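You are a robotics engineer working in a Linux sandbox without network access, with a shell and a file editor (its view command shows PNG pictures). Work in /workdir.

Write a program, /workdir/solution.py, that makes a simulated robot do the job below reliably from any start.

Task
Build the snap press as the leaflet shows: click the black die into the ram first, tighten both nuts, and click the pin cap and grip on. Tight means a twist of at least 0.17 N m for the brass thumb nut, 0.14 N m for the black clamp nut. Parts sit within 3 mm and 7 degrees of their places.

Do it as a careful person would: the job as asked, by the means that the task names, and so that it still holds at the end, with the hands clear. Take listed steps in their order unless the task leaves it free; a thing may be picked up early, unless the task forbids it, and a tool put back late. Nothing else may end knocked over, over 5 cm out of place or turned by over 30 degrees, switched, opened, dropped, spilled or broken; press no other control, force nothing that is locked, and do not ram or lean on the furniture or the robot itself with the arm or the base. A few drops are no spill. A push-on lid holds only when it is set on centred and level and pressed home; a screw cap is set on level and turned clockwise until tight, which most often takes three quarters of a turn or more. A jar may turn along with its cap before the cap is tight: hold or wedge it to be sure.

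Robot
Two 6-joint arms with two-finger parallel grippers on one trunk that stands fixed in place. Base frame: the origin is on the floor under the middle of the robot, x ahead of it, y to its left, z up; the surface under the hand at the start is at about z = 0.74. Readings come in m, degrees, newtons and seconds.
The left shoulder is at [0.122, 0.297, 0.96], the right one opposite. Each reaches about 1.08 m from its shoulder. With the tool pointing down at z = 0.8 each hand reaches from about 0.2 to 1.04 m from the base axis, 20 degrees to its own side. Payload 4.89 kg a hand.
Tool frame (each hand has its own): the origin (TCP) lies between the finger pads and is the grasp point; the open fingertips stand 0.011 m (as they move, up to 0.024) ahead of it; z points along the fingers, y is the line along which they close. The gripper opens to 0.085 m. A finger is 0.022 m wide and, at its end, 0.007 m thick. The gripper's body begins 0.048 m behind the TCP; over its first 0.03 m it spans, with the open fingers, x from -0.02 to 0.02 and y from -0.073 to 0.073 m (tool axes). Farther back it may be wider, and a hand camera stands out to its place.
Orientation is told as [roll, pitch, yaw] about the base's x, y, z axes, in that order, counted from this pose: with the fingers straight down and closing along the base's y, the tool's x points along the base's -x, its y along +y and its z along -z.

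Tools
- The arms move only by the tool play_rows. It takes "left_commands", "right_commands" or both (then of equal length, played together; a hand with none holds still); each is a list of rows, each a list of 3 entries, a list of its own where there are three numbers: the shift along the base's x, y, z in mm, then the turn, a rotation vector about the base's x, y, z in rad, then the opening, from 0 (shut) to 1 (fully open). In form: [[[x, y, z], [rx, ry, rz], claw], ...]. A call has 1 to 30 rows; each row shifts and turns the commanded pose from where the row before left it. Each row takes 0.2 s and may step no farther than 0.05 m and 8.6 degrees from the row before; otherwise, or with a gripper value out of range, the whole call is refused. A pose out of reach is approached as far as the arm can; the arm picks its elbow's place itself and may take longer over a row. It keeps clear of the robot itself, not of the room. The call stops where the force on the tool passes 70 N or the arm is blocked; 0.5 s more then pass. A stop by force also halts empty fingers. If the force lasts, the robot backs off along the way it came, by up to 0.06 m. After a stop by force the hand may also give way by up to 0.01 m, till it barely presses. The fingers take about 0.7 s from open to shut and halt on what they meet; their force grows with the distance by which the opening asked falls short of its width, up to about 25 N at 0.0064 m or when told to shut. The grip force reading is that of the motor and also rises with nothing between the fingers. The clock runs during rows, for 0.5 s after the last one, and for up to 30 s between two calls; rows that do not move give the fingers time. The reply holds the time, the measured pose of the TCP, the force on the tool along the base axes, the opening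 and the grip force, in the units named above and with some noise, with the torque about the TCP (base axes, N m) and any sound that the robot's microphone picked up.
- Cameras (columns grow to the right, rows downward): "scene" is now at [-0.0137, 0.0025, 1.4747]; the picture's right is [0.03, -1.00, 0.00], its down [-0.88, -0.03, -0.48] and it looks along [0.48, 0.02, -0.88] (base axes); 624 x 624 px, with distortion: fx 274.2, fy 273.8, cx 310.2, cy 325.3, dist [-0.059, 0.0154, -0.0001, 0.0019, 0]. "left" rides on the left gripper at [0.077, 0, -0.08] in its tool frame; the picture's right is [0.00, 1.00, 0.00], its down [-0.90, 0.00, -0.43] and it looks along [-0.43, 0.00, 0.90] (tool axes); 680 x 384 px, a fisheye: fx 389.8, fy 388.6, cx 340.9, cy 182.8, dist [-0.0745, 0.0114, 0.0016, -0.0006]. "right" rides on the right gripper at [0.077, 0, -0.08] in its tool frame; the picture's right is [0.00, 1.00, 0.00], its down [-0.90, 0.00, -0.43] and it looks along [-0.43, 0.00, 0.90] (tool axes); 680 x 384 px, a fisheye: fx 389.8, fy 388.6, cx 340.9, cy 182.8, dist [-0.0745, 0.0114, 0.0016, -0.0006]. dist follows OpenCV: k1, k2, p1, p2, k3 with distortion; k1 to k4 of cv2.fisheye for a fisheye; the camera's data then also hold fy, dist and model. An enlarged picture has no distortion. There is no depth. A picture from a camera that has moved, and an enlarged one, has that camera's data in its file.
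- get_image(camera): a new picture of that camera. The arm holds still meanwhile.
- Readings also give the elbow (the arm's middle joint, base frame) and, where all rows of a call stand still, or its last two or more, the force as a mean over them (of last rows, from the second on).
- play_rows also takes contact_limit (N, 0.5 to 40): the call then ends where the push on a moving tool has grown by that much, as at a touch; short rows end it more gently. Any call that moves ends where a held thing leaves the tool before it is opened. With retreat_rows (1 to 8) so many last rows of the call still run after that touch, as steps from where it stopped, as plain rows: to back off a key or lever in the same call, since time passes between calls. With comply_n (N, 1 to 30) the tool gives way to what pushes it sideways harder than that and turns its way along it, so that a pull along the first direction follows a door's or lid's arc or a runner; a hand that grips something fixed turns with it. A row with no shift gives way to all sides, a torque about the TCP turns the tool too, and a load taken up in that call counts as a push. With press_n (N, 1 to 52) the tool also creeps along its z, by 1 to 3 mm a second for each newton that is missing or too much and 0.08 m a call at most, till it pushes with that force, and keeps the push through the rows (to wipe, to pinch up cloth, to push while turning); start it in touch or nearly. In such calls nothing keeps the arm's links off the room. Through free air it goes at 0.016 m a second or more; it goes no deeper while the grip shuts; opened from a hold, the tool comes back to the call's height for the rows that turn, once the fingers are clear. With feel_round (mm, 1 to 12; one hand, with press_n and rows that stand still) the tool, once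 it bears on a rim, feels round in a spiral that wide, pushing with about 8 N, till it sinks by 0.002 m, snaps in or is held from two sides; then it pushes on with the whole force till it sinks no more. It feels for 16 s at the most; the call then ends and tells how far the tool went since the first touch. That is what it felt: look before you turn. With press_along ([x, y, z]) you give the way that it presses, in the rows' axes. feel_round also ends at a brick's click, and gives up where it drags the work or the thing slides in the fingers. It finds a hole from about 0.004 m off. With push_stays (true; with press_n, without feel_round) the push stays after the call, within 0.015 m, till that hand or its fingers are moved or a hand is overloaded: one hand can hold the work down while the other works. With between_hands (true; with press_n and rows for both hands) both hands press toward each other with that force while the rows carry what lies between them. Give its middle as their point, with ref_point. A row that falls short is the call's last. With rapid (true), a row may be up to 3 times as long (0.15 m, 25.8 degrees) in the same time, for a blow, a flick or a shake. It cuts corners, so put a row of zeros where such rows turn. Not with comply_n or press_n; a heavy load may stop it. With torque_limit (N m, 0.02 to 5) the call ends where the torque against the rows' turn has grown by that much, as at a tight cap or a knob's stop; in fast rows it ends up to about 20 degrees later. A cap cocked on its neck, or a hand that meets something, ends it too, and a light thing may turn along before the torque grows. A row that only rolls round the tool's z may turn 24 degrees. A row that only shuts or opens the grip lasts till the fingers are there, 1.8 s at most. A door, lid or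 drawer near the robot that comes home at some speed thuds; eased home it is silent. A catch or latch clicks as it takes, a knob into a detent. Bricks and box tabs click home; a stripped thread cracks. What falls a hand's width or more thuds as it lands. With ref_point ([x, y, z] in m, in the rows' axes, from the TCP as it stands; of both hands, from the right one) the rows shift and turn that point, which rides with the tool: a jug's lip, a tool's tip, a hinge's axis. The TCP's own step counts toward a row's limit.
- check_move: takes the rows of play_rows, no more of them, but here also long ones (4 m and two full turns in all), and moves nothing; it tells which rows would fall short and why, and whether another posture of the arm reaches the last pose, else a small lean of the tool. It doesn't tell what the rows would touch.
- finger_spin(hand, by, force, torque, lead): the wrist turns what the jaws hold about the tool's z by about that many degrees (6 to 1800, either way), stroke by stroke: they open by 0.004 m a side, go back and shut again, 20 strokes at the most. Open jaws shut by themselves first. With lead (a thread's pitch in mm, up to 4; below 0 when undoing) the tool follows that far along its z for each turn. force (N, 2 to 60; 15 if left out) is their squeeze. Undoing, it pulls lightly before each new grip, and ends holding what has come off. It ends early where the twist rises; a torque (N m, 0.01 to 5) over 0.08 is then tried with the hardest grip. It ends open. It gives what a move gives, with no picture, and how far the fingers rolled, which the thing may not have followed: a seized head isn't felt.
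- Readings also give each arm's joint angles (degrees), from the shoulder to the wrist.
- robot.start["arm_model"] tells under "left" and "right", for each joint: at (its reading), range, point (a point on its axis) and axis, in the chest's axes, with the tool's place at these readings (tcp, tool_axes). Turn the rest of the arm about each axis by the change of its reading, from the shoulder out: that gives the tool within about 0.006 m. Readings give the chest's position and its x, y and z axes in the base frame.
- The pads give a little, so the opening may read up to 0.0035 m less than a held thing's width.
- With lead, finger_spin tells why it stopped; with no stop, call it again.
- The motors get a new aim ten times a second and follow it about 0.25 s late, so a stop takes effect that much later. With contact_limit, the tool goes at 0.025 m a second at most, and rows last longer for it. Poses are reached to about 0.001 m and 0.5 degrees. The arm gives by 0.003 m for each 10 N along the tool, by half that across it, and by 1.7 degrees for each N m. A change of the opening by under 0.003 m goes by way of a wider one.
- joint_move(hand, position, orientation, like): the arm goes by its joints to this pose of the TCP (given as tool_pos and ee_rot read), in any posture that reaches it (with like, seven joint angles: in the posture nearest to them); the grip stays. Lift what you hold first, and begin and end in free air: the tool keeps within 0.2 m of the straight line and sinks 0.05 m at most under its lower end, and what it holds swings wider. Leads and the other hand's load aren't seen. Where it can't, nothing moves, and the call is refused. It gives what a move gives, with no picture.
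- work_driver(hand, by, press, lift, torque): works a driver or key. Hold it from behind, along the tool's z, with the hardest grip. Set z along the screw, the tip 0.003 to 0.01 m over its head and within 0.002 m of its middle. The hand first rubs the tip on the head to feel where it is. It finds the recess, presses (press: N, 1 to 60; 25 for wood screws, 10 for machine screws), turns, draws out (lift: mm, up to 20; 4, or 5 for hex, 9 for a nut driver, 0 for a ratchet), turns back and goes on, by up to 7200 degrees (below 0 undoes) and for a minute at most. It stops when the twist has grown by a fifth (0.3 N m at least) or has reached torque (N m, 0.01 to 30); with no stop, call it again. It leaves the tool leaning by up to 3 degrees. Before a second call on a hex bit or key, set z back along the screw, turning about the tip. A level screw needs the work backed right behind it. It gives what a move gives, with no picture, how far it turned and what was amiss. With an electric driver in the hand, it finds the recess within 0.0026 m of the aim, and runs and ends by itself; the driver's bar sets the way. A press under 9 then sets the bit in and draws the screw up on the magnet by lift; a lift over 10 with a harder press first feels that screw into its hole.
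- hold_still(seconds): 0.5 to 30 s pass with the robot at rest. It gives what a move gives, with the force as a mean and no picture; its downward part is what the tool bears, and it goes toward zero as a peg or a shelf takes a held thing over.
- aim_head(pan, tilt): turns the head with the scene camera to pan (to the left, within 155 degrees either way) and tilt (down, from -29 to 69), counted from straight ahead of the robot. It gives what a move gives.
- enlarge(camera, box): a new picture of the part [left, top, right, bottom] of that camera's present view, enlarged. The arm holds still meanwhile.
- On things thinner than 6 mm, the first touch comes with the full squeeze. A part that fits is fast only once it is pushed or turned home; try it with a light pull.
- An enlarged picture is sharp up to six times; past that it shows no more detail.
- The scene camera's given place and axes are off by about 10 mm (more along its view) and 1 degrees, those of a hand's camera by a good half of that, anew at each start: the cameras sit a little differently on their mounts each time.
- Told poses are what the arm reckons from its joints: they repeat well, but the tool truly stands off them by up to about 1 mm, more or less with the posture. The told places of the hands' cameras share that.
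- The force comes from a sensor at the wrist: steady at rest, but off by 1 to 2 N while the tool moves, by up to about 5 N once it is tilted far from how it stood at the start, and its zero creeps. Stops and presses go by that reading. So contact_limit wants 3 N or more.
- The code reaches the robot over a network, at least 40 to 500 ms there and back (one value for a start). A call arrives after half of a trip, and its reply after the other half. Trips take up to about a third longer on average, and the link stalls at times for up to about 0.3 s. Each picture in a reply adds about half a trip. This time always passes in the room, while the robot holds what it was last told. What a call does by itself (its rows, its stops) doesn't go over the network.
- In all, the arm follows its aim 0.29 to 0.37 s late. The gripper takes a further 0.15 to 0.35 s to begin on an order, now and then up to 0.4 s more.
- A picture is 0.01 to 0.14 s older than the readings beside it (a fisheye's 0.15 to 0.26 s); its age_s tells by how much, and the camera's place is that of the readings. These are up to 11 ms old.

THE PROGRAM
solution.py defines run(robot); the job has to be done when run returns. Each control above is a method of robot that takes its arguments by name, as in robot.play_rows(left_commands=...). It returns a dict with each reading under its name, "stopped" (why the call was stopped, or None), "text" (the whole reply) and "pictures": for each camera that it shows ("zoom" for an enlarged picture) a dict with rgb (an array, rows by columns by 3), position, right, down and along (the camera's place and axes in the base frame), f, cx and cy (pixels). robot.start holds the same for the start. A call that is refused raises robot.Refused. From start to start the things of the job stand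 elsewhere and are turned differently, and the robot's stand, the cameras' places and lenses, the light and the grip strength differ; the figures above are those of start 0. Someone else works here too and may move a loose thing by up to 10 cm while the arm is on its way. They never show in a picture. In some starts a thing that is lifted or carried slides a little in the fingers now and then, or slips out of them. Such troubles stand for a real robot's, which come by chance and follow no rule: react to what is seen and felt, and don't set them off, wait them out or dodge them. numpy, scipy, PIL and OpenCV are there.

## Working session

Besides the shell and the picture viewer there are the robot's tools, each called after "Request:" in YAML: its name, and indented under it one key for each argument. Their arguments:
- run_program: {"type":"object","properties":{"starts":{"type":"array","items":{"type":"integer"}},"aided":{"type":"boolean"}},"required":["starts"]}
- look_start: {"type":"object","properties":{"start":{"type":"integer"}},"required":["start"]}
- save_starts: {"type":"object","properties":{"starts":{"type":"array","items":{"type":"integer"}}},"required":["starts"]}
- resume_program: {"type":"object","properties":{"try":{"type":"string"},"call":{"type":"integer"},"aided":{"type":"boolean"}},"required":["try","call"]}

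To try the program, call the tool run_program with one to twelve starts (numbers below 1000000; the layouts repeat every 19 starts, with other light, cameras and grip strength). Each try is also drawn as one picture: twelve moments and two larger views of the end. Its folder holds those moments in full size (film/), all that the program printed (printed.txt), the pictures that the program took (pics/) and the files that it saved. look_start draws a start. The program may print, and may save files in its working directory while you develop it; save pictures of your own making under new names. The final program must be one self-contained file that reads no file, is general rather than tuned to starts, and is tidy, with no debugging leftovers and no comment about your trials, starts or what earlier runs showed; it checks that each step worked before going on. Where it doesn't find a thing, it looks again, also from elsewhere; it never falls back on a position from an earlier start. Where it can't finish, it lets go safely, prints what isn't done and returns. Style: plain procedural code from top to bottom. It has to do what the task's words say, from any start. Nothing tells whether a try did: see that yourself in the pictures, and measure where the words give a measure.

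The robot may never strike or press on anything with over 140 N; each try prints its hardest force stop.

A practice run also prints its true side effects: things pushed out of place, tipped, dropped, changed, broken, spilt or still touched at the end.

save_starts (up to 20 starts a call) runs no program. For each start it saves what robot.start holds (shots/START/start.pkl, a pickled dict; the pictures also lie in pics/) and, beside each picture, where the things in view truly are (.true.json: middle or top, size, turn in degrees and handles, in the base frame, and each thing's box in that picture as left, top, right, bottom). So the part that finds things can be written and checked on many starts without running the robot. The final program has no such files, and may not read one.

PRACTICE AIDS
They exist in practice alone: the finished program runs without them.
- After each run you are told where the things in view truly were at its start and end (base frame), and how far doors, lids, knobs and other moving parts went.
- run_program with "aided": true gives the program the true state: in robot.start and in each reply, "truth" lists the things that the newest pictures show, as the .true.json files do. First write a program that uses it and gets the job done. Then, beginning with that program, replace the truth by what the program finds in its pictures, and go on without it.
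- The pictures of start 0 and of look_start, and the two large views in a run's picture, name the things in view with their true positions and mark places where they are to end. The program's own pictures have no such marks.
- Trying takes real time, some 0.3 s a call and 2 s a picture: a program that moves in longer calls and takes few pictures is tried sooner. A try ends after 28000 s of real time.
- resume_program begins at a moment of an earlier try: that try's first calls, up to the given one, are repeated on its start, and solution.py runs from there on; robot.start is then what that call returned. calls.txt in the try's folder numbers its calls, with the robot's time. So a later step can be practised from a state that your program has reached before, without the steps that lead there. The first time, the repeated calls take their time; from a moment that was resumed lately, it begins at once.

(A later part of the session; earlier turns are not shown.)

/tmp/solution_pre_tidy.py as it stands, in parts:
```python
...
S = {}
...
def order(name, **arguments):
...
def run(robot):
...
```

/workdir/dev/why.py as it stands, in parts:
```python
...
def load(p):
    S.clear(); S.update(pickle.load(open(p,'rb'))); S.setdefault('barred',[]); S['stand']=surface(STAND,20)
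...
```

```bash
cd /workdir && cat src/70_handle.py src/90_run.py
```

```text
# ---------------------------------------------------------------- picking up, carrying and setting down

def box_of(name, T, margin=0):
    return apply(T, corners(PARTS[name]["low"] - margin, PARTS[name]["high"] + margin))


def aligned(name, T, like):
    """The pose T of a round part, turned about its own axis so as to be nearest to the pose like."""
    if not PARTS[name]["spins"]:
        return T
    return pose(T[:3, 3], swing(like[:3, 2], T[:3, 2]) @ like[:3, :3])


def upending(name, T, like):
    """For a part that is the same either way up, the change that brings its pose T nearest to the pose like."""
    return EITHER_WAY_UP[name] if name in EITHER_WAY_UP and T[:3, 2] @ like[:3, 2] < 0 else np.eye(4)


def apart(name, T, U):
    """How far the points of a part are from each other, at most, between two of its poses."""
    points = PARTS[name]["skin"]
    return np.linalg.norm(apply(aligned(name, T, U), points) - apply(U, points), axis=1).max()


def look_at_loose(hand, name):
    """Measures a loose part afresh with the hand's camera; if it is not near its last place, it is sought everywhere."""
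    old = S["at"][name]
    view = close_view(hand, box_of(name, old, 22))
    screens, eye, best = screens_for(view, name), view["T"][:3, 3], (0, old)
    points = apply(old, PARTS[name]["skin"])
    if (points[:, 2] - floor(points, 3)).min() > 4:
        T = fit([view], name, old, [3, 3, 0.7, 0.5, 0.5, 0.5], (4, 3, 2, 1, 0.6, 0.4), screens)
        best = likeness(view, name, T, screens), T
    elif inside(view, project(view, middle(name, old))):
        best = identify(view, name, project(view, middle(name, old)), 8 + 0.15 * PARTS[name]["size"], screens, old)
        lean = 8 if may_lean(name, best[1]) else 0.2
        T = fit([view], name, best[1], [2, 2, 0.4 + 0.15 * lean, lean, lean, 3], (1, 0.7, 0.5, 0.4), screens)
        rest = nearest_rest(name, T)
        if np.linalg.norm(rotvec(rest)) < np.radians(3.5 if PARTS[name]["spins"] else 2):
            T = fit([view], name, grounded(name, turned(T, rest, middle(name, T)), eye), [2, 2, 0.4, 0.2, 0.2, 3], (0.7, 0.5, 0.4), screens)
        best = likeness(view, name, T, screens, True), T
    T = best[1] @ upending(name, best[1], old)
    if best[0] > (0.6 if apart(name, T, old) < 4 else 0.8):
        S["at"][name] = aligned(name, T, old) if angle(T[:3, 2], old[:3, 2]) < 45 else T
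    else:
        del S["at"][name]
        if take_stock(wide_view(hand), [name]):
            seek([name])
    return apart(name, S["at"][name], old)


def holding(hand):
    """Whether the fingers still stand apart by the width of what they took."""
    return -5 < opening_of(hand) - S["width"][hand] < 2.5


def look_in_hand(hand):
    """Measures how the part sits in the fingers, where it may have slid or swung; False, with the hand emptied, if it is gone."""
    name, H = S["held"][hand]
    if not holding(hand):
        S["held"][hand] = None
        ungrip(hand, 4)
        return False
    view = close_view(hand, box_of(name, tool(hand) @ H, 7))
    base, info, screens, pads = view["tool"], PARTS[name], finger_mesh(hand, view["tool"]), (tip(S["width"][hand]) - 7) * Z
    swung = [base @ turned(H, turn(Y, a), pads) for a in range(-60, 61, 5)]
    ranked = scan(view, info["shape"], info["colour"], info["cloud"], swung, middle(name, base @ H), info["size"], 14)[:4]
    down, scale = inv(base)[:3, :3] @ view["T"][:3, 1], pixels_per_mm(view, middle(name, base @ H))
    starts = [(shifted(H, by * Y), [1, 0.5, 0.8, 0.01, 0.04, 0.01]) for by in (0, 1.1, -1.1)]
    starts += [(shifted(H, by * Z), [0.7, 0.7, 4, 0.01, 0.06, 0.01]) for by in (3, 6, -4)]
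    starts += [(shifted(inv(base) @ T, down * slide[1] / scale), [6, 0.7, 6, 0.01, 0.1, 0.01]) for _, T, slide in ranked]
    best = 0.5, H
    for start, spread in starts:
        moved = lambda x: nudged(pose(pads), x) @ pose(-pads) @ start
        U = moved(adjust(lambda x: [(view, info["shape"], base @ moved(x), screens)], spread, (2.5, 2, 1.4, 1, 0.7, 0.5, 0.35, 0.25)))
        slip, swing_by = np.abs(apply(U @ inv(H), pads) - pads), np.linalg.norm(rotvec(U[:3, :3] @ H[:3, :3].T))
        score = likeness(view, name, base @ U, screens)
        unmoved = score > 0.75 and spread[2] < 1 and np.hypot(*slip[::2]) < 1.8
        best = max(best, (score + 0.1 * unmoved - min(slip @ [0.03, 0.01, 0.012] + 0.2 * swing_by, 0.2), U), key=lambda b: b[0])
    S["held"][hand] = name, best[1]
    return True


def grip(hand, width):
    """Shuts the fingers on something that wide; True if they met it."""
    S["width"][hand] = width
    set_claw(hand, width - 9)
    return holding(hand)


def ungrip(hand, by=8):
    """Opens the fingers by a little; what they held stays where it is."""
    if S["held"][hand]:
        name, H = S["held"][hand]
        S["at"][name] = tool(hand) @ H
    set_claw(hand, S["width"][hand] + by)
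    S["held"][hand], S["width"][hand] = None, 0


def seize(hand, name, g, W):
    """Shuts the fingers on a part with grasp g, the tool about at W; False if it lies otherwise than thought, or is not met."""
    G, width, cloud = grasps(name)[0][g], grasps(name)[1][g], obstacles(name)
    room = lambda spare: min(headroom(W, width + spare, None) + 1, *(clearance(hand, backed(W, by), width + spare, cloud) for by in (0, 14, 35)))
    park(OTHER[hand])
    S["claw"][hand] = width + next((spare for spare, least in ((26, 9), (14, 4), (10, 4)) if room(spare) > least), 7)
    if not get_to(hand, backed(W, HOVER)) or look_at_loose(hand, name) > 4 + 0.04 * PARTS[name]["size"]:
        return False
    T = aligned(name, S["at"][name], W @ inv(G))
    W = shifted(T @ G, max(1.2 - headroom(T @ G, width, 2), 0) * Z)
    if not can_finish(hand, W):
        return False
    play(hand, [backed(W, 24)], stride=30)
    if play(hand, [W], stride=5, contact_limit=7)["stopped"] or not grip(hand, width):
        back_off(hand, name)
        return False
    del S["at"][name]
    H = inv(tool(hand)) @ T
    H = turned(H, swing(H[:3, :3] @ G[:3, 1], Y), np.zeros(3))
    S["held"][hand] = name, shifted(H, -apply(H, G[:3, 3])[1] * Y)
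    return True


def back_off(hand, name):
    """Opens the fingers after a grasp that failed, and looks where the part is now."""
    set_claw(hand, max(S["claw"][hand], opening_of(hand) + 14))
    S["width"][hand] = 0
    play(hand, [backed(S["aim"][hand], HOVER)], stride=25)
    look_at_loose(hand, name)


def seat_of(name, base=None):
    """A part's pose in its place, the way in, and how many mm before its seat it enters."""
    on, offset, way, depth, _ = SEATS[name]
    base = pose_of(on) if base is None else base
    return base @ offset, base[:3, :3] @ way, depth


def pose_of(name):
    return S["press"] if name == "frame" else S["at"][name]


def engaged(name, T):
    """Whether a part at T is in its place, or part of the way in."""
    if name not in SEATS or SEATS[name][0] not in (*S["at"], "frame"):
        return False
    seat, way, depth = seat_of(name)
    return apart(name, T @ upending(name, T, seat), seat) < depth + 3 and np.linalg.norm(np.cross(middle(name, T) - middle(name, seat), way)) < 5


def draw_out(hand):
    """Draws the held part back out of its place."""
    name, H = S["held"][hand]
    seat, way, depth = seat_of(name)
    shift_by(hand, -(middle(name, tool(hand) @ H) - middle(name, seat)) @ way * way - (depth + 15) * way, 4)


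def take(hand, name, g, W):
    """Picks a part up; False if it did not come along."""
    if not seize(hand, name, g, W):
        return False
    W, T = S["aim"][hand], tool(hand) @ S["held"][hand][1]
    S["taken"][hand] = W
    if engaged(name, T):
        draw_out(hand)
    else:
        play(hand, [shifted(W, h * Z) for h in (2, 5, 12, 45)], stride=15)
    if not look_in_hand(hand):
        S["at"][name] = T
        back_off(hand, name)
    return bool(S["held"][hand])


def carry(hand, W):
    """Takes the held part to the tool pose W and measures it there; False if there is no way, or if it fell and had to be sought."""
    name = S["held"][hand][0]
    try:
        arrived = get_to(hand, W)
    except RuntimeError:
        if holding(hand):
            raise
    if look_in_hand(hand):
        return arrived
    seek([name])
    return False


def feel_down(hand):
    """Lowers the held part by small steps till it bears on something, and lets go of it."""
    name, idle = S["held"][hand][0], force_on(hand)
    for _ in range(18):
        shift_by(hand, -0.55 * Z, rest=2)
        if (force_on(hand) - idle)[2] > 1.4:
            break
    ungrip(hand, 12)
    S["at"][name] = grounded(name, S["at"][name], middle(name, S["at"][name]) + Z)
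    play(hand, [backed(S["aim"][hand], 12), backed(S["aim"][hand], HOVER)], stride=15)
    look_at_loose(hand, name)


def set_down(hand, W):
    """Lowers the held part on to the board with the tool about at W, lets go and backs away; False if it is still in the hand."""
    name, H = S["held"][hand]
    T = W @ H
    if carry(hand, shifted(W, 30 * Z)):
        H = S["held"][hand][1]
        T = turned(W @ H, nearest_rest(name, W @ H), middle(name, T))
        if name == "ram with die":
            T = turned(T, swing(T[:3, 2], T[:3, 2] + 0.07 * Z), middle(name, T))  # A push from the side would unlatch the die.
        gap = min(apply(T, PARTS[name]["skin"])[:, 2].min() - S["press"][2, 3], headroom(T @ inv(H), S["width"][hand], 3))
        W = shifted(T @ inv(H), (3 - gap) * Z)
        play(hand, [shifted(W, 6 * Z), shifted(W, 4 * Z), shifted(W, 2 * Z), W], stride=5, twist=4, rest=3, contact_limit=7)
        feel_down(hand)
    return not S["held"][hand]


def lay_aside(hand):
    """Sets what the hand holds down on a free spot, turned as it was when it was taken, or else on what is under it."""
    if S["held"][hand]:
        name, H = S["held"][hand]
        cloud, W = obstacles(), S["taken"][hand]
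        for spot in sorted(free_spots(name, cloud), key=lambda spot: -SIDE[hand] * (spot - S["press"][:3, 3])[1]) + [middle(name, W @ H)]:
            there = shifted(W, (spot - middle(name, W @ H)) * [1, 1, 0])
            if posture(hand, there)[0] > 1 and clearance(hand, there, S["width"][hand] + 12, cloud) > 1 and set_down(hand, there):
                return
        shift_by(hand, (TABLE - tool(hand)[2, 3]) * Z, 3, contact_limit=6)
        feel_down(hand)


def lies_otherwise(name, hands):
    """Looks at a loose part once more, each time from another side; True if it does not lie as was thought."""
    target = middle(name, S["at"][name])
    S["looks"] += 1
    for hand in sorted(hands, key=lambda hand: -SIDE[hand] * target[1]):
        yaws = heading(target - S["arm"][hand]["base"]) + 50 * S["looks"] + np.arange(0, 360, 45)
        if take_viewpoint(hand, target, 250, yaws, (28, 15)):
            return look_at_loose(hand, name) > 4
    return False


def make_room(name, hands):
    """Moves the nearest loose neighbour of a part that no hand can get at to a free spot."""
    gaps = {other: cKDTree(apply(T, PARTS[other]["cloud"])).query(apply(S["at"][name], PARTS[name]["skin"]))[0].min()
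            for other, T in S["at"].items() if other != name and not engaged(other, T)}
    for other in sorted((other for other in gaps if gaps[other] < 75), key=gaps.get):
        leg = plan(other, stopovers(other, obstacles(), hands), hands)
        if leg:
            return take(leg[0], other, *leg[1:3]) and (set_down(leg[0], leg[3]) or lay_aside(leg[0]))
    raise RuntimeError(f"no hand can take the {name} to its place")


def bring(name, goals, pick=True):
    """Gets the part into a hand so that it can go to one of goals(); returns the hand and the tool's pose at that goal.

    Without pick, the part is only laid where a hand can take it up in that way while the other one is busy at the frame.
    """
    latched, hands = S["clicked"], [hand for hand in HANDS if hand != S["busy"]]
    for _ in range(12):
        locate([name])
        leg = plan(name, goals(), hands, bool(S["busy"]) or not pick)
        if not leg:
            if not lies_otherwise(name, hands):
                make_room(name, hands)
            continue
        hand, g, W, then, last = leg
        if last and not pick:
            return hand, then
        if take(hand, name, g, W):
            if last:
                return hand, then
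            if not set_down(hand, then):
                lay_aside(hand)
        if latched and not S["clicked"]:
            raise RuntimeError(f"a latch came undone as the {name} was moved")
    raise RuntimeError(f"the {name} cannot be picked up")


# ---------------------------------------------------------------- the job

def free_hands():
    """Lets go of a part that stays in its place by itself, lays any other aside, and parks both hands."""
    for hand in ("right", "left") if S["busy"] == "left" else HANDS:
        if S["held"][hand] and not holding(hand):
            look_in_hand(hand)
        if S["held"][hand] and engaged(S["held"][hand][0], tool(hand) @ S["held"][hand][1]):
            if S["held"][hand][0] in ("thumb nut", "clamp nut") or S["busy"] == hand == "right":
                withdraw(hand)
            else:
                draw_out(hand)
        S["busy"] = None if S["busy"] == hand else S["busy"]
        lay_aside(hand)
    S["busy"] = None
    for hand in HANDS:
        park(hand)


STEPS = [
    ("find the kit", survey),
    ("click the black die into the ram", click_die),
    ("put the brass die in the anvil", lambda: put_on("brass die")),
    ("lay the edge guide over the studs", lambda: put_on("edge guide")),
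    ("screw the thumb nut on", lambda: screw_on("thumb nut", 1.0)),
    ("tighten the thumb nut", lambda: tighten("thumb nut", 0.17)),
    ("put the head on the column", put_head_on),
    ("screw the clamp nut on", lambda: screw_on("clamp nut", 1.25)),
    ("tighten the clamp nut", lambda: tighten("clamp nut", 0.14)),
    ("stand the spring on the head", lambda: put_on("spring", 4)),
    ("put the ram through the spring", put_ram_in),
    ("pin the lever to the head", hinge_lever),
    ("click the cap on the pin", click_cap),
    ("click the grip on the lever", click_grip),
]


def attempt(action):
    """Runs the action; False, with the trouble printed, if it could not be finished."""
    try:
        action()
        return True
    except (RuntimeError, S["robot"].Refused) as trouble:
        print(f"Trouble: {trouble}.")
        return False


def perform(step):
    """Does a step, and starts it afresh if it goes wrong; True once it has worked."""
    S["barred"] = []
    for _ in range(5):
        if attempt(step):
            return True
        if not any(attempt(free_hands) for _ in range(3)):
            break
    return False


def run(robot):
    begin(robot)
    for done, (_, step) in enumerate(STEPS):
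        if not perform(step):
            print("Not done: " + "; ".join(words for words, _ in STEPS[done:]) + ".")
            return
    attempt(free_hands)
    print("The snap press is built.")
```

```bash
cd /workdir && cat src/80_build.py
```

```text
# ---------------------------------------------------------------- putting parts in place

def tool_for(hand, seat):
    """The tool's pose with the held part in the seat."""
    name, H = S["held"][hand]
    return aligned(name, seat, S["aim"][hand] @ H) @ inv(H)


def region(name):
    """Which of the edge points of what the part sits on lie near its seat."""
    centre, half = SEATS[name][4]
    return (np.abs(PARTS[SEATS[name][0]]["shape"]["point"] - centre) < half).all(1)


def vantage(hand, name, hover):
    """The tool pose near hover from which the hand's camera sees most of the part's seat."""
    on, cloud, load = SEATS[name][0], obstacles(hand=OTHER[hand]), S["held"][hand]
    shape = only(PARTS[on]["shape"], region(name))
    side = unit(np.cross(Z, hover[:3, 1]))
    best = -np.inf, hover
    for by in [a * side + b * hover[:3, 1] + c * Z for a in (0, 35, -35, 70, -70) for b in (0, 45, -45) for c in (0, 35)]:
        T = shifted(hover, by)
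        if not by.any() or (posture(hand, T)[0] > 2 and clearance(hand, T, S["width"][hand], cloud, load) > 8):
            view = dict(lens_at(hand, T), tool=T)
            seen = len(outline(shape, pose_of(on), view, screens_for(view, on), 400))
            best = max(best, (np.log(seen + 3) - np.linalg.norm(by) / 110 - 0.3 * by.any(), T), key=lambda b: b[0])
    return best[1]


def sight(hand, name):
    """The pose of what the part sits on, as the hand's camera sees it near the seat."""
    on = SEATS[name][0]
    T, shape = pose_of(on), PARTS[on]["shape"]
    view = close_view(hand, apply(T, shape["point"][region(name)]), 14)
    spread = dict(frame=[1, 1, 0.3, 0.1, 0.1, 0.15], head=[1, 1, 0.15, 0.1, 0.1, 0.8], lever=[1, 1, 1, 0.3, 2, 2])[on]
    screens, reaches = screens_for(view, on), (3, 2.5, 2, 1.4, 1, 0.7, 0.5, 0.4)
    yaws = (0, 1.5, -1.5, 3, -3, 4.5, -4.5) if on == "lever" else (0,)  # The lever has side play between the cheeks.
    fits = [fit([view], on, T @ pose(axes=turn(Z, yaw)), spread, reaches, screens) for yaw in yaws]
    seen, T = max(((support(view, shape, U, screens), U) for U in fits), key=lambda found: found[0].mean())
    if len(seen) > 60 and seen.mean() < 0.3:
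        raise RuntimeError(f"the {on} is not seen where the {name} is to go")
    return T


def relax(hand, idle):
    """Backs off till the tool hardly presses on anything; idle is the force that it reads in free air."""
    for _ in range(3):
        load, z = force_on(hand) - idle, tool(hand)[:3, 2]
        if np.linalg.norm(load) < 2.5:
            break
        shift_by(hand, 0.15 * load + 0.2 * (load @ z) * z, 4, rest=2)
    S["aim"][hand] = tool(hand)


def push_home(hand, W, way, push):
    """Moves the tool along way to W, yielding to the side, till it meets a push of so many newtons; returns how far short it stays."""
    short = lambda: (W - tool(hand))[:3, 3] @ way
    for _ in range(4):
        if not shift_by(hand, (short() + 0.3 * push) * way, push / 6, rest=2, contact_limit=push)["stopped"]:
            break
        for _ in range(12):
            load = force_on(hand) - S["idle"][hand]
            if -load @ way > push:
                return short()
            aside = load - (load @ way) * way
            shift_by(hand, 0.8 * way + 0.1 * aside * (np.linalg.norm(aside) > 2), rest=2)
    return short()


def slide_in(hand, seat, way, depth, push=10, slack=4.5):
    """Slides the held part along way into its seat, trying all round where it sticks; True if it got to within slack mm of it."""
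    W, latched = tool_for(hand, seat), S["clicked"]
    settle(hand, shifted(W, -(depth + 8) * way), way)
    S["idle"][hand] = force_on(hand)
    for yaw in range(0, 420, 60):
        short = push_home(hand, W, way, push)
        relax(hand, S["idle"][hand])
        if short < slack or S["clicked"] > latched or not holding(hand):
            return holding(hand)
        shift_by(hand, -2.5 * way)
        play(hand, [shifted(W, 2.2 * swing(Z, way) @ level(yaw) - (short + 3.5) * way)], stride=0.8, contact_limit=4)
    return False


def click_in(hand, seat, way, depth):
    """Pushes the held part into its seat, harder by steps, while a busy other hand pushes back; True if it was heard to click."""
    S["clicked"] = False
    if slide_in(hand, seat, way, depth):
        for _ in range(12):
            if S["clicked"] or (S["idle"][hand] - force_on(hand)) @ way > 18:
                break
            shift_by(hand, 0.8 * way)
            if S["busy"]:
                shift_by(S["busy"], -0.8 * way)
        for pushing in filter(None, [hand, S["busy"]]):
            relax(pushing, S["idle"][pushing])
    return S["clicked"]


def probe_in(hand, seat, way, depth):
    """Slides the lever between the cheeks, a little above the ram, and tries farther to either side where it meets one of them."""
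    for aside in (0, 0.6, -0.6, 1.2, -1.2, 0.3, -0.3, 1.8, -1.8, 2.4, -2.4):
        W = shifted(tool_for(hand, seat), aside * np.cross(Z, way))
        settle(hand, shifted(W, -(depth + 3) * way), way)
        if not shift_by(hand, 9 * way, 1.2, rest=0, contact_limit=4)["stopped"]:
            if not shift_by(hand, (depth - 6) * way, 2, contact_limit=8)["stopped"]:
                return True
        shift_by(hand, -((tool(hand) - W)[:3, 3] @ way + depth + 3) * way, 4)
    return False


def seat_stations(name, hands=HANDS, suits=None, beside=()):
    """The part's seat as a goal for the planner; beside are points to be kept clear as well."""
    seat, way, depth = seat_of(name)
    seats = [seat, seat @ EITHER_WAY_UP[name]] if name in EITHER_WAY_UP else [seat]
    return [station(name, T, np.vstack([obstacles(name), *beside]), hands, (depth + 15) * way, suits) for T in seats]


def install(name, enter=slide_in, goals=None, start=None):
    """Takes a part to its seat and gets it in with enter; returns the hand, which still holds it.

    start(hand, seat) may choose the tool's pose at the seat once the part is in the hand.
    """
    hand, on = None, SEATS[name][0]
    for tries in range(6):
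        if not (hand and S["held"][hand]):
            hand, W = bring(name, goals or (lambda: seat_stations(name)))
        seat, way, depth = seat_of(name)
        H = S["held"][hand][1] @ upending(name, W @ S["held"][hand][1], seat)
        S["held"][hand] = name, H
        W = start(hand, seat) if start else aligned(name, seat, W @ H) @ inv(H)
        hover = shifted(W, -(depth + 15) * way)
        look = vantage(hand, name, hover)
        if not carry(hand, look):
            lay_aside(hand)
            continue
        if on == "ram" and look_at_loose(hand, on) > 5:
            if not ram_stands(on):
                raise RuntimeError("the ram no longer stands ready for the die")
            continue
        base = pose_of(on) if on == "ram" else sight(hand, name)
        if on != "frame":
            S["at"][on] = base
        seat, way, depth = seat_of(name, base)
        W = tool_for(hand, seat)
        if not ((np.allclose(look, hover) or carry(hand, shifted(W, -(depth + 15) * way))) and can_finish(hand, W)):
            lay_aside(hand)
        elif enter(hand, seat, way, depth) and holding(hand):
            return hand
        else:
            draw_out(hand)
            if tries % 2:
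                lay_aside(hand)
    raise RuntimeError(f"the {name} does not go into its place")


def withdraw(hand):
    S["busy"] = None if S["busy"] == hand else S["busy"]
    ungrip(hand)
    play(hand, [backed(S["aim"][hand], 12), backed(S["aim"][hand], 45)], stride=15)


def confirm(hand, name):
    """Looks at a part that was let go of, and fails unless it sits in its place."""
    view = close_view(hand, box_of(name, S["at"][name], 10))
    screens, seat = screens_for(view, name), seat_of(name)[0]
    T = fit([view], name, S["at"][name], [1, 1, 1, 1.2, 1.2, 1.2], (3, 2, 1.4, 1, 0.7, 0.5), screens)
    if support(view, PARTS[name]["shape"], T, screens, 0.5).mean() < 0.35:
        seek([name])
    else:
        S["at"][name] = T
    off, ray = middle(name, S["at"][name]) - middle(name, seat), unit(middle(name, seat) - view["T"][:3, 3])
    off -= 0.6 * (off @ ray) * ray  # One camera tells distance less surely than direction.
    if np.linalg.norm(off) > 3.5 or angle(S["at"][name][:3, 2], seat[:3, 2]) > 7:
        raise RuntimeError(f"the {name} does not sit in its place")


# ---------------------------------------------------------------- nuts

def axial(W, G):
    """Only grasps from above the top of a round part, along its axis, will do."""
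    return np.where((G[:, 2, 2] < -0.999) & (np.hypot(G[:, 0, 3], G[:, 1, 3]) < 1), 0, np.inf)


def free_sweep(hand, W, width):
    """The tool's pose at the start of the longest clockwise stroke that it has room for at W, and that stroke in degrees."""
    cloud = obstacles("thumb nut", "clamp nut")
    poses = [turned(W, turn(Z, heading(S["press"][:3, 0]) - heading(W[:3, 1]) - a), W[:3, 3]) for a in range(0, 360, 3)]
    free = [spare > 4 and min(clearance(hand, shifted(T, h * Z), width + 6, cloud) for h in (0, 8)) > 1.2
            for T, spare in zip(poses, posture(hand, np.array(poses))[0])]
    runs = np.array([(free * 2 + [False]).index(False, i) - i for i in range(len(free))])
    best = np.argmax(runs + 3 * np.array([T[:3, 0] @ W[:3, 0] for T in poses]))
    return poses[best], 3 * (min(runs[best], 61) - 1)


def run_down(hand, sweep, step):
    """Turns the nut by as many strokes as one call holds; returns their number, or 0 if the twist rose."""
    z, wide = S["aim"][hand][:3, 2], S["width"][hand] + 6
    rolls = lambda by, most, claw: [[[0, 0, 0], (z * np.radians(by) / (abs(by) // most + 1)).tolist(), claw / 85]] * int(abs(by) // most + 1)
    stroke = rolls(0, 1, 0) + rolls(sweep, step, 0) + rolls(0, 1, 0) + rolls(0, 1, wide) + rolls(-sweep, 22, wide)
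    count, S["claw"][hand] = max(30 // len(stroke), 1), wide
    if order("play_rows", **{hand + "_commands": stroke * count}, torque_limit=0.09)["stopped"]:
        S["aim"][hand] = tool(hand)
        set_claw(hand, wide)
        return 0
    return count


def start_on_stud(hand, seat, way, depth):
    """Feels for the top of the stud with the nut's face, and then for the place at which the nut sinks below it."""
    W, cloud = tool_for(hand, seat), obstacles()
    W = max((shifted(W, by * W[:3, 1]) for by in (5, -5)), key=lambda T: clearance(hand, shifted(T, -depth * way), S["width"][hand], cloud))
    settle(hand, shifted(W, -(depth + 8) * way), way)
    S["idle"][hand] = force_on(hand)
    top = push_home(hand, W, way, 5)
    shift_by(hand, -5 * way)
    return abs(top - depth) < 5 and slide_in(hand, seat, way, top, 5, top - 1.7)


def on_stud(name):
    T, (seat, _, depth) = S["at"].get(name), seat_of(name)
    return T is not None and apart(name, T, seat) < depth + 3 and np.linalg.norm((T - seat)[:2, 3]) < 3.5 and angle(T[:3, 2], Z) < 8


def screw_on(name, pitch):
    """Sets a nut on its stud, or takes hold of it there, and turns it down till the twist rises."""
    seat, (G, widths, poor) = seat_of(name)[0], grasps(name)
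    if on_stud(name):
        hand, g = "right", np.argmin(poor + axial(None, G))
        if not seize(hand, name, g, free_sweep(hand, pose(S["at"][name][:3, 3]) @ G[g], widths[g])[0]):
            raise RuntimeError(f"the {name} cannot be gripped on its stud")
    else:
        hand = install(name, start_on_stud, lambda: seat_stations(name, suits=axial),
                       lambda hand, seat: free_sweep(hand, tool_for(hand, seat), S["width"][hand])[0])
    top, sweep = tool(hand), min(free_sweep(hand, tool_for(hand, seat), S["width"][hand])[1], 108)
    length, turns, rises = (top @ S["held"][hand][1] - seat)[2, 3], 0, 0
    while rises < 2 and turns < length / pitch + 4:
        strokes = run_down(hand, sweep, 22 if (turns + 1.3) * pitch < length and not rises else 7)
        turns, rises = turns + max(strokes, 0.3) * sweep / 360, 0 if strokes else rises + 1
        play(hand, [shifted(top, -min(turns * pitch, length) * Z)], rest=0)
    withdraw(hand)
    confirm(hand, name)


def pinch_round(name, aim):
    """Turns a nut by one stroke between the shut fingertips of both hands, till the twist reaches aim; returns the twist.

    Two arms bear on the rim far harder than one pair of jaws, which slips on smooth metal before the nut is tight.
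    """
    radius, centre = PARTS[name]["holds"][0][0] / 2, np.r_[S["at"][name][:2, 3], seat_of(name)[0][2, 3] + 11.5]
    ways, start = {hand: SIDE[hand] * S["press"][:3, :2] for hand in HANDS}, {}
    for hand in sorted(HANDS, key=lambda hand: np.linalg.norm(tool(hand)[:3, 3] - centre)):
        R, S["claw"][hand] = S["press"][:3, :3] @ turn(X, -42 * SIDE[hand]) @ DOWN, 0
        start[hand] = pose(centre + ways[hand] @ [-1, radius + 4] - R @ [0, -7 * SIDE[hand], tip(0)], R)
        go(hand, shifted(start[hand], 40 * Z))
    for hand in HANDS:
        if play(hand, [shifted(start[hand], 12 * Z), start[hand]], stride=7, rest=3, contact_limit=7)["stopped"]:
            raise RuntimeError(f"the {hand} hand does not get down beside the {name}")
        S["idle"][hand] = force_on(hand)
        shift_by(hand, ways[hand] @ [0, -8], 1, contact_limit=4)
    twist, load = 0, dict.fromkeys(HANDS, (0, 0))
    for step in range(21):
        move_both({hand: ways[hand] @ [0.75 * (step > 3), np.clip(0.17 * (load[hand][1] - 30), -2, 1)] for hand in HANDS})
        load = {hand: (force_on(hand) - S["idle"][hand]) @ ways[hand] for hand in HANDS}
        twist = max(twist, -(load["left"][0] + load["right"][0]) * radius / 1000)
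        if twist > aim or (step > 2 and min(load["left"][1], load["right"][1]) < 10):
            break
    move_both({hand: ways[hand] @ [-1.5, 9] for hand in HANDS})
    move_both(dict.fromkeys(HANDS, 40 * Z))
    return twist


def tighten(name, tight):
    """Turns a nut that is down till it takes a good two times the twist that counts as tight."""
    for _ in range(4):
        twist = pinch_round(name, 2.1 * tight)
        if twist > 1.7 * tight:
            print(f"The {name} takes a twist of {twist:.2f} N m.")
            return
    raise RuntimeError(f"the {name} takes a twist of only {twist:.2f} N m")


# ---------------------------------------------------------------- the steps of the leaflet

def leaning(towards, degrees):
    """A cost for tool poses that do not point about so many degrees off the vertical, towards a direction in the press's axes."""
    aim = S["press"][:3, :3] @ (np.sin(np.radians(degrees)) * towards - np.cos(np.radians(degrees)) * Z)
    return lambda W, G: (angle(W[:, :3, 2], aim) / 20) ** 2


def ram_stands(name):
    """Whether the ram stands firmly on its flange, where a hand can get at its top."""
    T, (seat, way, depth) = S["at"][name], seat_of("black die", S["at"][name])
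    return angle(T[:3, 2], Z) < 2.5 and np.ptp(floor(apply(T, ring(4, 0)), 0)) < 1 \
        and np.isfinite(station("black die", seat, obstacles(name, "black die"), HANDS, (depth + 15) * way, axial)["best"]).any()


def click_die():
    """Stands the ram on its flange and clicks the die into it; a die that has come unlatched is taken out and put in anew."""
    name = "ram with die" if "ram with die" in S["at"] else "ram"
    for _ in range(3):
        if not S["clicked"]:
            locate([name] if name != "ram" else [name, "black die"])
            if not ram_stands(name):
                set_down(*bring(name, lambda: stopovers(name, obstacles(name), HANDS, [-Z])))
    if not S["clicked"]:
        if name != "ram":
            S["at"]["ram"] = S["at"].pop(name)
            S["at"]["black die"] = seat_of("black die")[0]
        hand = install("black die", click_in)
        withdraw(hand)
        confirm(hand, "black die")
    if "ram" in S["at"]:
        S["at"].pop("black die", None)
        S["at"]["ram with die"] = S["at"].pop("ram")


def put_on(name, push=10):
    hand = install(name, lambda *place: slide_in(*place, push))
    withdraw(hand)
    confirm(hand, name)


def put_head_on():
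    put_on("head", 12)
    S["at"]["head"] = S["press"] @ CLAMPED


def put_ram_in():
    click_die()
    hand = install("ram with die", lambda *place: slide_in(*place, 5))
    if not S["clicked"]:
        draw_out(hand)
        raise RuntimeError("the black die came unlatched on its way in")
    withdraw(hand)
    confirm(hand, "ram with die")


def line_up_eye():
    """Brings the hole in the lever, which the left hand holds, in line with those in the cheeks, as the right hand's camera sees them."""
    if not take_viewpoint("right", apply(S["at"]["head"], [-10, 0, 78]), 260, (80, 100, 60, 120), (55, 42, 68)):
        raise RuntimeError("the right hand finds no place from which to see the lever")
    for _ in range(4):
        lever = tool("left") @ S["held"]["left"][1]
        view = close_view("right", np.vstack([box_of("lever", lever, 5), apply(S["at"]["head"], corners([-17, -17, 20], [60, 17, 95]))]))
        reaches = 3, 2, 1.4, 1, 0.7, 0.5, 0.4
        S["at"]["head"] = head = fit([view], "head", S["at"]["head"], [1, 0.7, 1, 0.2, 0.5, 0.3], reaches, screens_for(view, "head"))
        lever = shifted(lever, -apply(inv(head), lever[:3, 3])[1] * head[:3, 1])
        lever = fit([view], "lever", lever, [1.5, 0.2, 1.5, 0.2, 1.5, 0.2], reaches, screens_for(view, "lever"))
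        if support(view, PARTS["lever"]["shape"], lever, screens_for(view, "lever"), 0.6).mean() < 0.3:
            raise RuntimeError("the lever is not seen between the cheeks")
        S["held"]["left"] = "lever", inv(tool("left")) @ lever
        seat, across_it = shifted(seat_of("lever")[0], -3.6 * Z), head[:3, 1]
        miss, pitch = (seat - lever)[:3, 3], rotvec(seat[:3, :3] @ lever[:3, :3].T) @ across_it
        miss -= (miss @ across_it) * across_it
        if np.linalg.norm(miss) < 0.7:
            return
        goal = turned(S["aim"]["left"], turn(across_it, np.degrees(pitch)), lever[:3, 3])
        play("left", [goal, shifted(goal, miss)], stride=1, twist=1, rest=2)
    if np.linalg.norm(miss) > 1.5:
        raise RuntimeError("the lever's hole does not come in line with the cheeks")


def pin_stations():
    return seat_stations("pin", ["right"], leaning(Y, 40))


def cap_stations(pin_tool):
    """The cap's seat for the left hand, with room to spare beside the right one, which is at pin_tool."""
    return seat_stations("cap", ["left"], leaning(-Y, 40), [arm_cloud("right", shifted(pin_tool, 5 * S["press"][:3, 1]), 45)])


def hinge_lever():
    """The left hand holds the lever while the right one pushes the pin through; then the right one backs the pin for the cap."""
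    W = bring("pin", pin_stations, pick=False)[1]
    bring("cap", lambda: cap_stations(W), pick=False)
    room = [arm_cloud("right", shifted(W, -back * S["press"][:3, 1]), 45) for back in (0, 50)]
    S["busy"] = install("lever", probe_in, lambda: seat_stations("lever", ["left"], leaning(X, 20), room))
    line_up_eye()
    install("pin", lambda *place: slide_in(*place, 7), pin_stations)
    withdraw("left")
    S["at"]["lever"], S["busy"] = S["at"]["head"] @ HINGED, "right"


def back_pin():
    """Takes hold of the pin's head again and pushes the pin home."""
    leg = plan("pin", pin_stations(), ["right"])
    if leg:
        bring("cap", lambda: cap_stations(leg[2]), pick=False)
    if not (leg and seize("right", "pin", *leg[1:3])):
        raise RuntimeError("the pin cannot be gripped in its place")
    seat, way, _ = seat_of("pin")
    S["busy"], S["idle"]["right"] = "right", force_on("right")
    push_home("right", tool_for("right", seat), way, 7)
    relax("right", S["idle"]["right"])


def click_cap():
    if not S["held"]["right"]:
        back_pin()
    install("cap", click_in, lambda: cap_stations(tool("right")))
    for hand in HANDS:
        withdraw(hand)
    confirm("left", "cap")
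    confirm("right", "pin")


def click_grip():
    hand = install("grip", click_in)
    withdraw(hand)
    confirm(hand, "grip")
```

```bash
cd /workdir && cat dev/devkit.py dev/ed.py; cat > dev/replay.py <<'EOF'
# replay.py PROGRAM RUNDIR: feeds the recorded replies to a program and checks that it makes the same calls
import sys,pickle,cv2,numpy as np,time,importlib.util
class Refused(Exception): pass
class Done(BaseException): pass
def entries(path):
    f=open(path,'rb')
    while True:
        try: name,k,r=pickle.load(f)
        except EOFError: return
        if isinstance(r,dict): r=dict(r,pictures={c:dict(p,rgb=cv2.imdecode(p['rgb'],cv2.IMREAD_UNCHANGED)) for c,p in r['pictures'].items()})
        yield name,k,r
def flat(x):
    if isinstance(x,dict): return [v for k in sorted(x) for v in [k]+flat(x[k])]
    if isinstance(x,(list,tuple)): return [v for e in x for v in flat(e)]
    return [x]
def same(a,b):
    a,b=flat(a),flat(b)
    return len(a)==len(b) and all(x==y if isinstance(x,str) or isinstance(y,str) else abs(x-y)<1e-6 for x,y in zip(a,b))
class Robot:
    Refused=Refused; replaying=True
    def __init__(s,path): s.it=entries(path); s.start=next(s.it)[2]; s.n=0
    def __getattr__(s,name):
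        def call(**k):
            for n,kk,r in s.it:
                s.n+=1
                if n=='hold_still' and name!=n:
                    s.mod.S['reading']=r; continue
                if n!=name or not same(k,kk):
                    print('DIFFERS at',s.n,name,str(k)[:300],'\nrecorded',n,str(kk)[:300]); import traceback; traceback.print_stack(limit=8); raise Done
                if isinstance(r,str): raise Refused(r)
                return r
            print('record ends at',s.n); raise Done
        return call
if __name__=='__main__':
    spec=importlib.util.spec_from_file_location('prog',sys.argv[1]); mod=importlib.util.module_from_spec(spec); spec.loader.exec_module(mod)
    robot=Robot(sys.argv[2]+'/replies.pkl'); robot.mod=mod; t=time.time()
    # the traced build rests after each step; take that reading over at the same place
    _perform=mod.perform
    def perform(step):
        ok=_perform(step); mod.order('hold_still',seconds=0.5); return ok
    mod.perform=perform
    try: mod.run(robot); print('same to the end',robot.n,'left over',len(list(robot.it)))
    except Done: pass
    print(sys.argv[2],'%.0fs'%(time.time()-t))
EOF
ls -la runs/051_start2*/replies.pkl; (timeout 560 python3 dev/replay.py /tmp/solution_pre_tidy.py runs/051_start219 > /tmp/rp219.txt 2>&1 &) ; awk 'length>120{c[FILENAME]++} END{for(f in c) print f,c[f]}' src/*.py
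```

```text
# ======================= development helpers
import pickle, time, os
from PIL import Image
np.set_printoptions(precision=2, suppress=True, linewidth=200)
TRUE={"brass die":"brass die","edge guide":"edge guide","head":"press head","spring":"return spring","ram":"ram","lever":"press lever","pin":"pivot pin","thumb nut":"brass thumb nut","clamp nut":"black clamp nut","black die":"black die","grip":"lever grip","cap":"pin cap"}
def keep(name,view):
    pickle.dump({k:v for k,v in view.items() if k not in('soft','rgb')},open(name+'.pkl','wb')); Image.fromarray(view['rgb']).save(name+'.png',compress_level=1); return view
def loadv(name):
    v=pickle.load(open(name+'.pkl','rb')); v['rgb']=np.array(Image.open(name+'.png').convert('RGB')); v['soft']=[]; return v
def dump(name): pickle.dump(dict({k:v for k,v in S.items() if k not in('robot','reading')},grasps={},reading={k:v for k,v in S.get('reading',{}).items() if k not in('pictures',)}),open(name+'.state','wb'))
def truth_world(truth):
    T={t['name']:t for t in truth}
    S['press']=pose(np.array(T['press frame']['centre'])*1000*[1,1,0]+[0,0,749.3])
    t=T['snap press leaflet']; S['leaflets']=[(pose(np.array(t['centre'])*1000*[1,1,0]+[0,0,740],turn(Z,t['yaw']+90))@pose([-96.5,0,0]))]
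    return T
def draw(view,items,size=480,crop=None,rot=True):
    im=view['rgb'].copy(); uvs=[]
    for shape,T,*sc in items:
        i=outline(shape,T,view,sc[0] if sc else None,most=700); uvs.append(project(view,apply(T,shape['point'][i])))
    lo=np.zeros(2); w=max(im.shape)
    if crop and uvs and len(uvs[0]): uv=uvs[0]; c=(uv.max(0)+uv.min(0))/2; w=np.ptp(uv,axis=0).max()*crop+10; lo=c-w/2
    k=size/w
    if k<0.7: im=cv2.GaussianBlur(im,(0,0),0.4/k)
    im=cv2.warpAffine(im,np.array([[k,0,-lo[0]*k],[0,k,-lo[1]*k]]),(size,size if crop else int(im.shape[0]*k)),flags=cv2.INTER_CUBIC)
    for uv,col in zip(uvs,[(255,0,255),(0,255,255),(255,128,0)]*9):
        for u in (uv-lo)*k: cv2.circle(im,(int(u[0]*16),int(u[1]*16)),10,col,-1,cv2.LINE_AA,4)
    return np.ascontiguousarray(im[::-1,::-1] if rot and view['camera']!='scene' else im)
def label(im,text):
    for k,t in enumerate(text.split('\n')):
        cv2.putText(im,t,(3,13+14*k),0,0.42,(0,0,0),3); cv2.putText(im,t,(3,13+14*k),0,0.42,(255,255,255),1)
    return im
def tile(ims,cols,name='pics/a.png'):
    h=max(i.shape[0] for i in ims); w=max(i.shape[1] for i in ims); rows=-(-len(ims)//cols)
    W=np.zeros((h*rows,w*cols,3),np.uint8)
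    for k,i in enumerate(ims): W[h*(k//cols):h*(k//cols)+i.shape[0],w*(k%cols):w*(k%cols)+i.shape[1]]=i
    Image.fromarray(W).save(name)
def sub(f,a,b,n=1):
    f='/workdir/'+f; s=open(f).read(); assert s.count(a)>=1,(f,a); assert n!=1 or s.count(a)==1,('many',f,a); open(f,'w').write(s.replace(a,b))
import re
def swap(F,name,new):
    s=open(F).read(); m=re.search(r'^def %s\(.*?(?=^\n\n(?:def |# ---|[A-Z]+ = )|\Z)'%name,s,re.S|re.M); open(F,'w').write(s[:m.start()]+new.lstrip('\n')+s[m.end():])
src/30_vision.py 8
src/25_parts.py 17
src/70_handle.py 19
src/50_survey.py 8
src/40_arm.py 21
src/20_mesh.py 1
src/60_plan.py 15
src/55_find.py 14
src/80_build.py 19ls: cannot access 'runs/051_start2*/replies.pkl': No such file or directory
```

```bash
cd /workdir && ls runs/051_start219 | head -30; ls runs/051_start219 | wc -l; find runs/051_start2* -name 'repl*'; du -sh runs/051_start219; cat runs/051_start219/printed.txt | head -20; df -h /workdir | tail -1
```

```text
calls.txt
film
film.png
log.txt
marks.pkl
pics
printed.txt
solution.py
step0.state
step1.state
step10.state
step11.state
step12.state
step13.state
step2.state
step3.state
step4.state
step5.state
step6.state
step7.state
step8.state
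step9.state
v1.pkl
v1.png
v10.pkl
v10.png
v100.pkl
v100.png
v101.pkl
v101.png
226
164M	runs/051_start219
The thumb nut takes a twist of 0.36 N m.
The clamp nut takes a twist of 0.38 N m.
The snap press is built.
/dev/vda        252G   12G   70G  15% /
```

```bash
cd /workdir && grep -n "Recorder" runs/051_start219/solution.py | head; ls -laS runs/051_start219 | head -8; ls runs/051_start219/pics | wc -l; ls runs/051_start219/pics | head -8; head -c 1500 runs/051_start219/calls.txt; ls runs/051_start218 -la | head -20; cat /tmp/rp219.txt
```

```text
2335:class Recorder:
2348:def begin(robot): _begin(robot if hasattr(robot,'replaying') else Recorder(robot))
total 104172
-rw-r--r--   1 agent agent 2995713 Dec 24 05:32 step11.state
-rw-r--r--   1 agent agent 2995662 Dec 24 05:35 step12.state
-rw-r--r--   1 agent agent 2995660 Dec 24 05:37 step13.state
-rw-r--r--   1 agent agent 2995659 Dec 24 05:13 step3.state
-rw-r--r--   1 agent agent 2995650 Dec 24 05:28 step10.state
-rw-r--r--   1 agent agent 2995649 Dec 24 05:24 step7.state
-rw-r--r--   1 agent agent 2995648 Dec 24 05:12 step2.state
214
000_left.json
000_left.png
000_right.json
000_right.png
000_scene.json
000_scene.png
008_scene.json
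008_scene.png
1 0.3 s check_move
2 5.4 s play_rows
3 5.5 s check_move
4 10.6 s play_rows
5 11.7 s aim_head
6 11.8 s get_image
7 13.3 s aim_head
8 13.4 s get_image
9 13.9 s enlarge
10 14.2 s enlarge
11 14.3 s enlarge
12 14.5 s enlarge
13 14.7 s enlarge
14 14.9 s enlarge
15 15.1 s enlarge
16 15.3 s enlarge
17 45.8 s play_rows
18 46.0 s check_move
19 51.9 s play_rows
20 52.0 s enlarge
21 52.2 s check_move
22 56.1 s play_rows
23 56.2 s enlarge
24 56.4 s check_move
25 60.1 s play_rows
26 60.2 s enlarge
27 60.4 s check_move
28 64.5 s play_rows
29 64.6 s enlarge
30 64.8 s check_move
31 71.5 s play_rows
32 72.6 s play_rows
33 73.5 s play_rows
34 73.7 s check_move
35 79.0 s play_rows
36 79.1 s enlarge
37 79.3 s check_move
38 83.2 s play_rows
39 83.3 s enlarge
40 83.5 s check_move
41 87.2 s play_rows
42 87.3 s enlarge
43 87.5 s check_move
44 91.6 s play_rows
45 91.7 s enlarge
46 92.0 s check_move
47 98.5 s play_rows
48 101.8 s hold_still
49 103.8 s check_move
50 110.3 s play_rows
51 110.4 s enlarge
52 111.1 s check_move
53 112.4 s play_rows
54 114.3 s play_rows
55 115.8 s play_rows
56 117.9 s play_rows
57 118.0 s enlarge
58 118.9 s check_move
59 124.8 s play_rows
60 124.8 s enlarge
61 128.4 s play_rows
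62 129.7 s play_rows
63 131.0 s play_rows
64 132.3 s play_rows
65 133.6 s play_rows
66 134.8 s play_rows
67 136.2 s play_rows
68 137.5 s play_rows
69 139.3 s play_rows
70 139.4 s enlarge
71 141.1 s check_move
72 146.2 s play_rows
73 146.3 s enlarge
74 146.9 s check_move
75 148.2 s play_rows
76 150.1 stotal 16096
drwxr-xr-x   4 agent agent    4096 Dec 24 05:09 .
drwxr-xr-x 126 agent agent    4096 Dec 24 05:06 ..
-rw-r--r--   1 agent agent    1176 Jan  1  1970 calls.txt
drwxr-xr-x   2 agent agent    4096 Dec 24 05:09 film
-rw-r--r--   1 agent agent 1050827 Jan  1  1970 film.png
-rw-r--r--   1 agent agent      31 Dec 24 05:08 log.txt
drwxr-xr-x   2 agent agent    4096 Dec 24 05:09 pics
-rw-r--r--   1 agent agent    1692 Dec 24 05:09 printed.txt
-rw-r--r--   1 agent agent  122413 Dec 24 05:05 solution.py
-rw-r--r--   1 agent agent     549 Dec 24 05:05 v1.pkl
-rw-r--r--   1 agent agent  574983 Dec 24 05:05 v1.png
-rw-r--r--   1 agent agent     715 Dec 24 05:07 v10.pkl
-rw-r--r--   1 agent agent  622930 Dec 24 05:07 v10.png
-rw-r--r--   1 agent agent     715 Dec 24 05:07 v11.pkl
-rw-r--r--   1 agent agent  630801 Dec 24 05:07 v11.png
-rw-r--r--   1 agent agent     715 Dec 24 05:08 v12.pkl
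-rw-r--r--   1 agent agent  629703 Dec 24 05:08 v12.png
-rw-r--r--   1 agent agent     716 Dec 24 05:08 v13.pkl
-rw-r--r--   1 agent agent  733140 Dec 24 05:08 v13.png
Traceback (most recent call last):
  File "/workdir/dev/replay.py", line 36, in <module>
    robot=Robot(sys.argv[2]+'/replies.pkl'); robot.mod=mod; t=time.time()
  File "/workdir/dev/replay.py", line 21, in __init__
    def __init__(s,path): s.it=entries(path); s.start=next(s.it)[2]; s.n=0
                                                      ~~~~^^^^^^
  File "/workdir/dev/replay.py", line 6, in entries
    f=open(path,'rb')
FileNotFoundError: [Errno 2] No such file or directory: 'runs/051_start219/replies.pkl'
```

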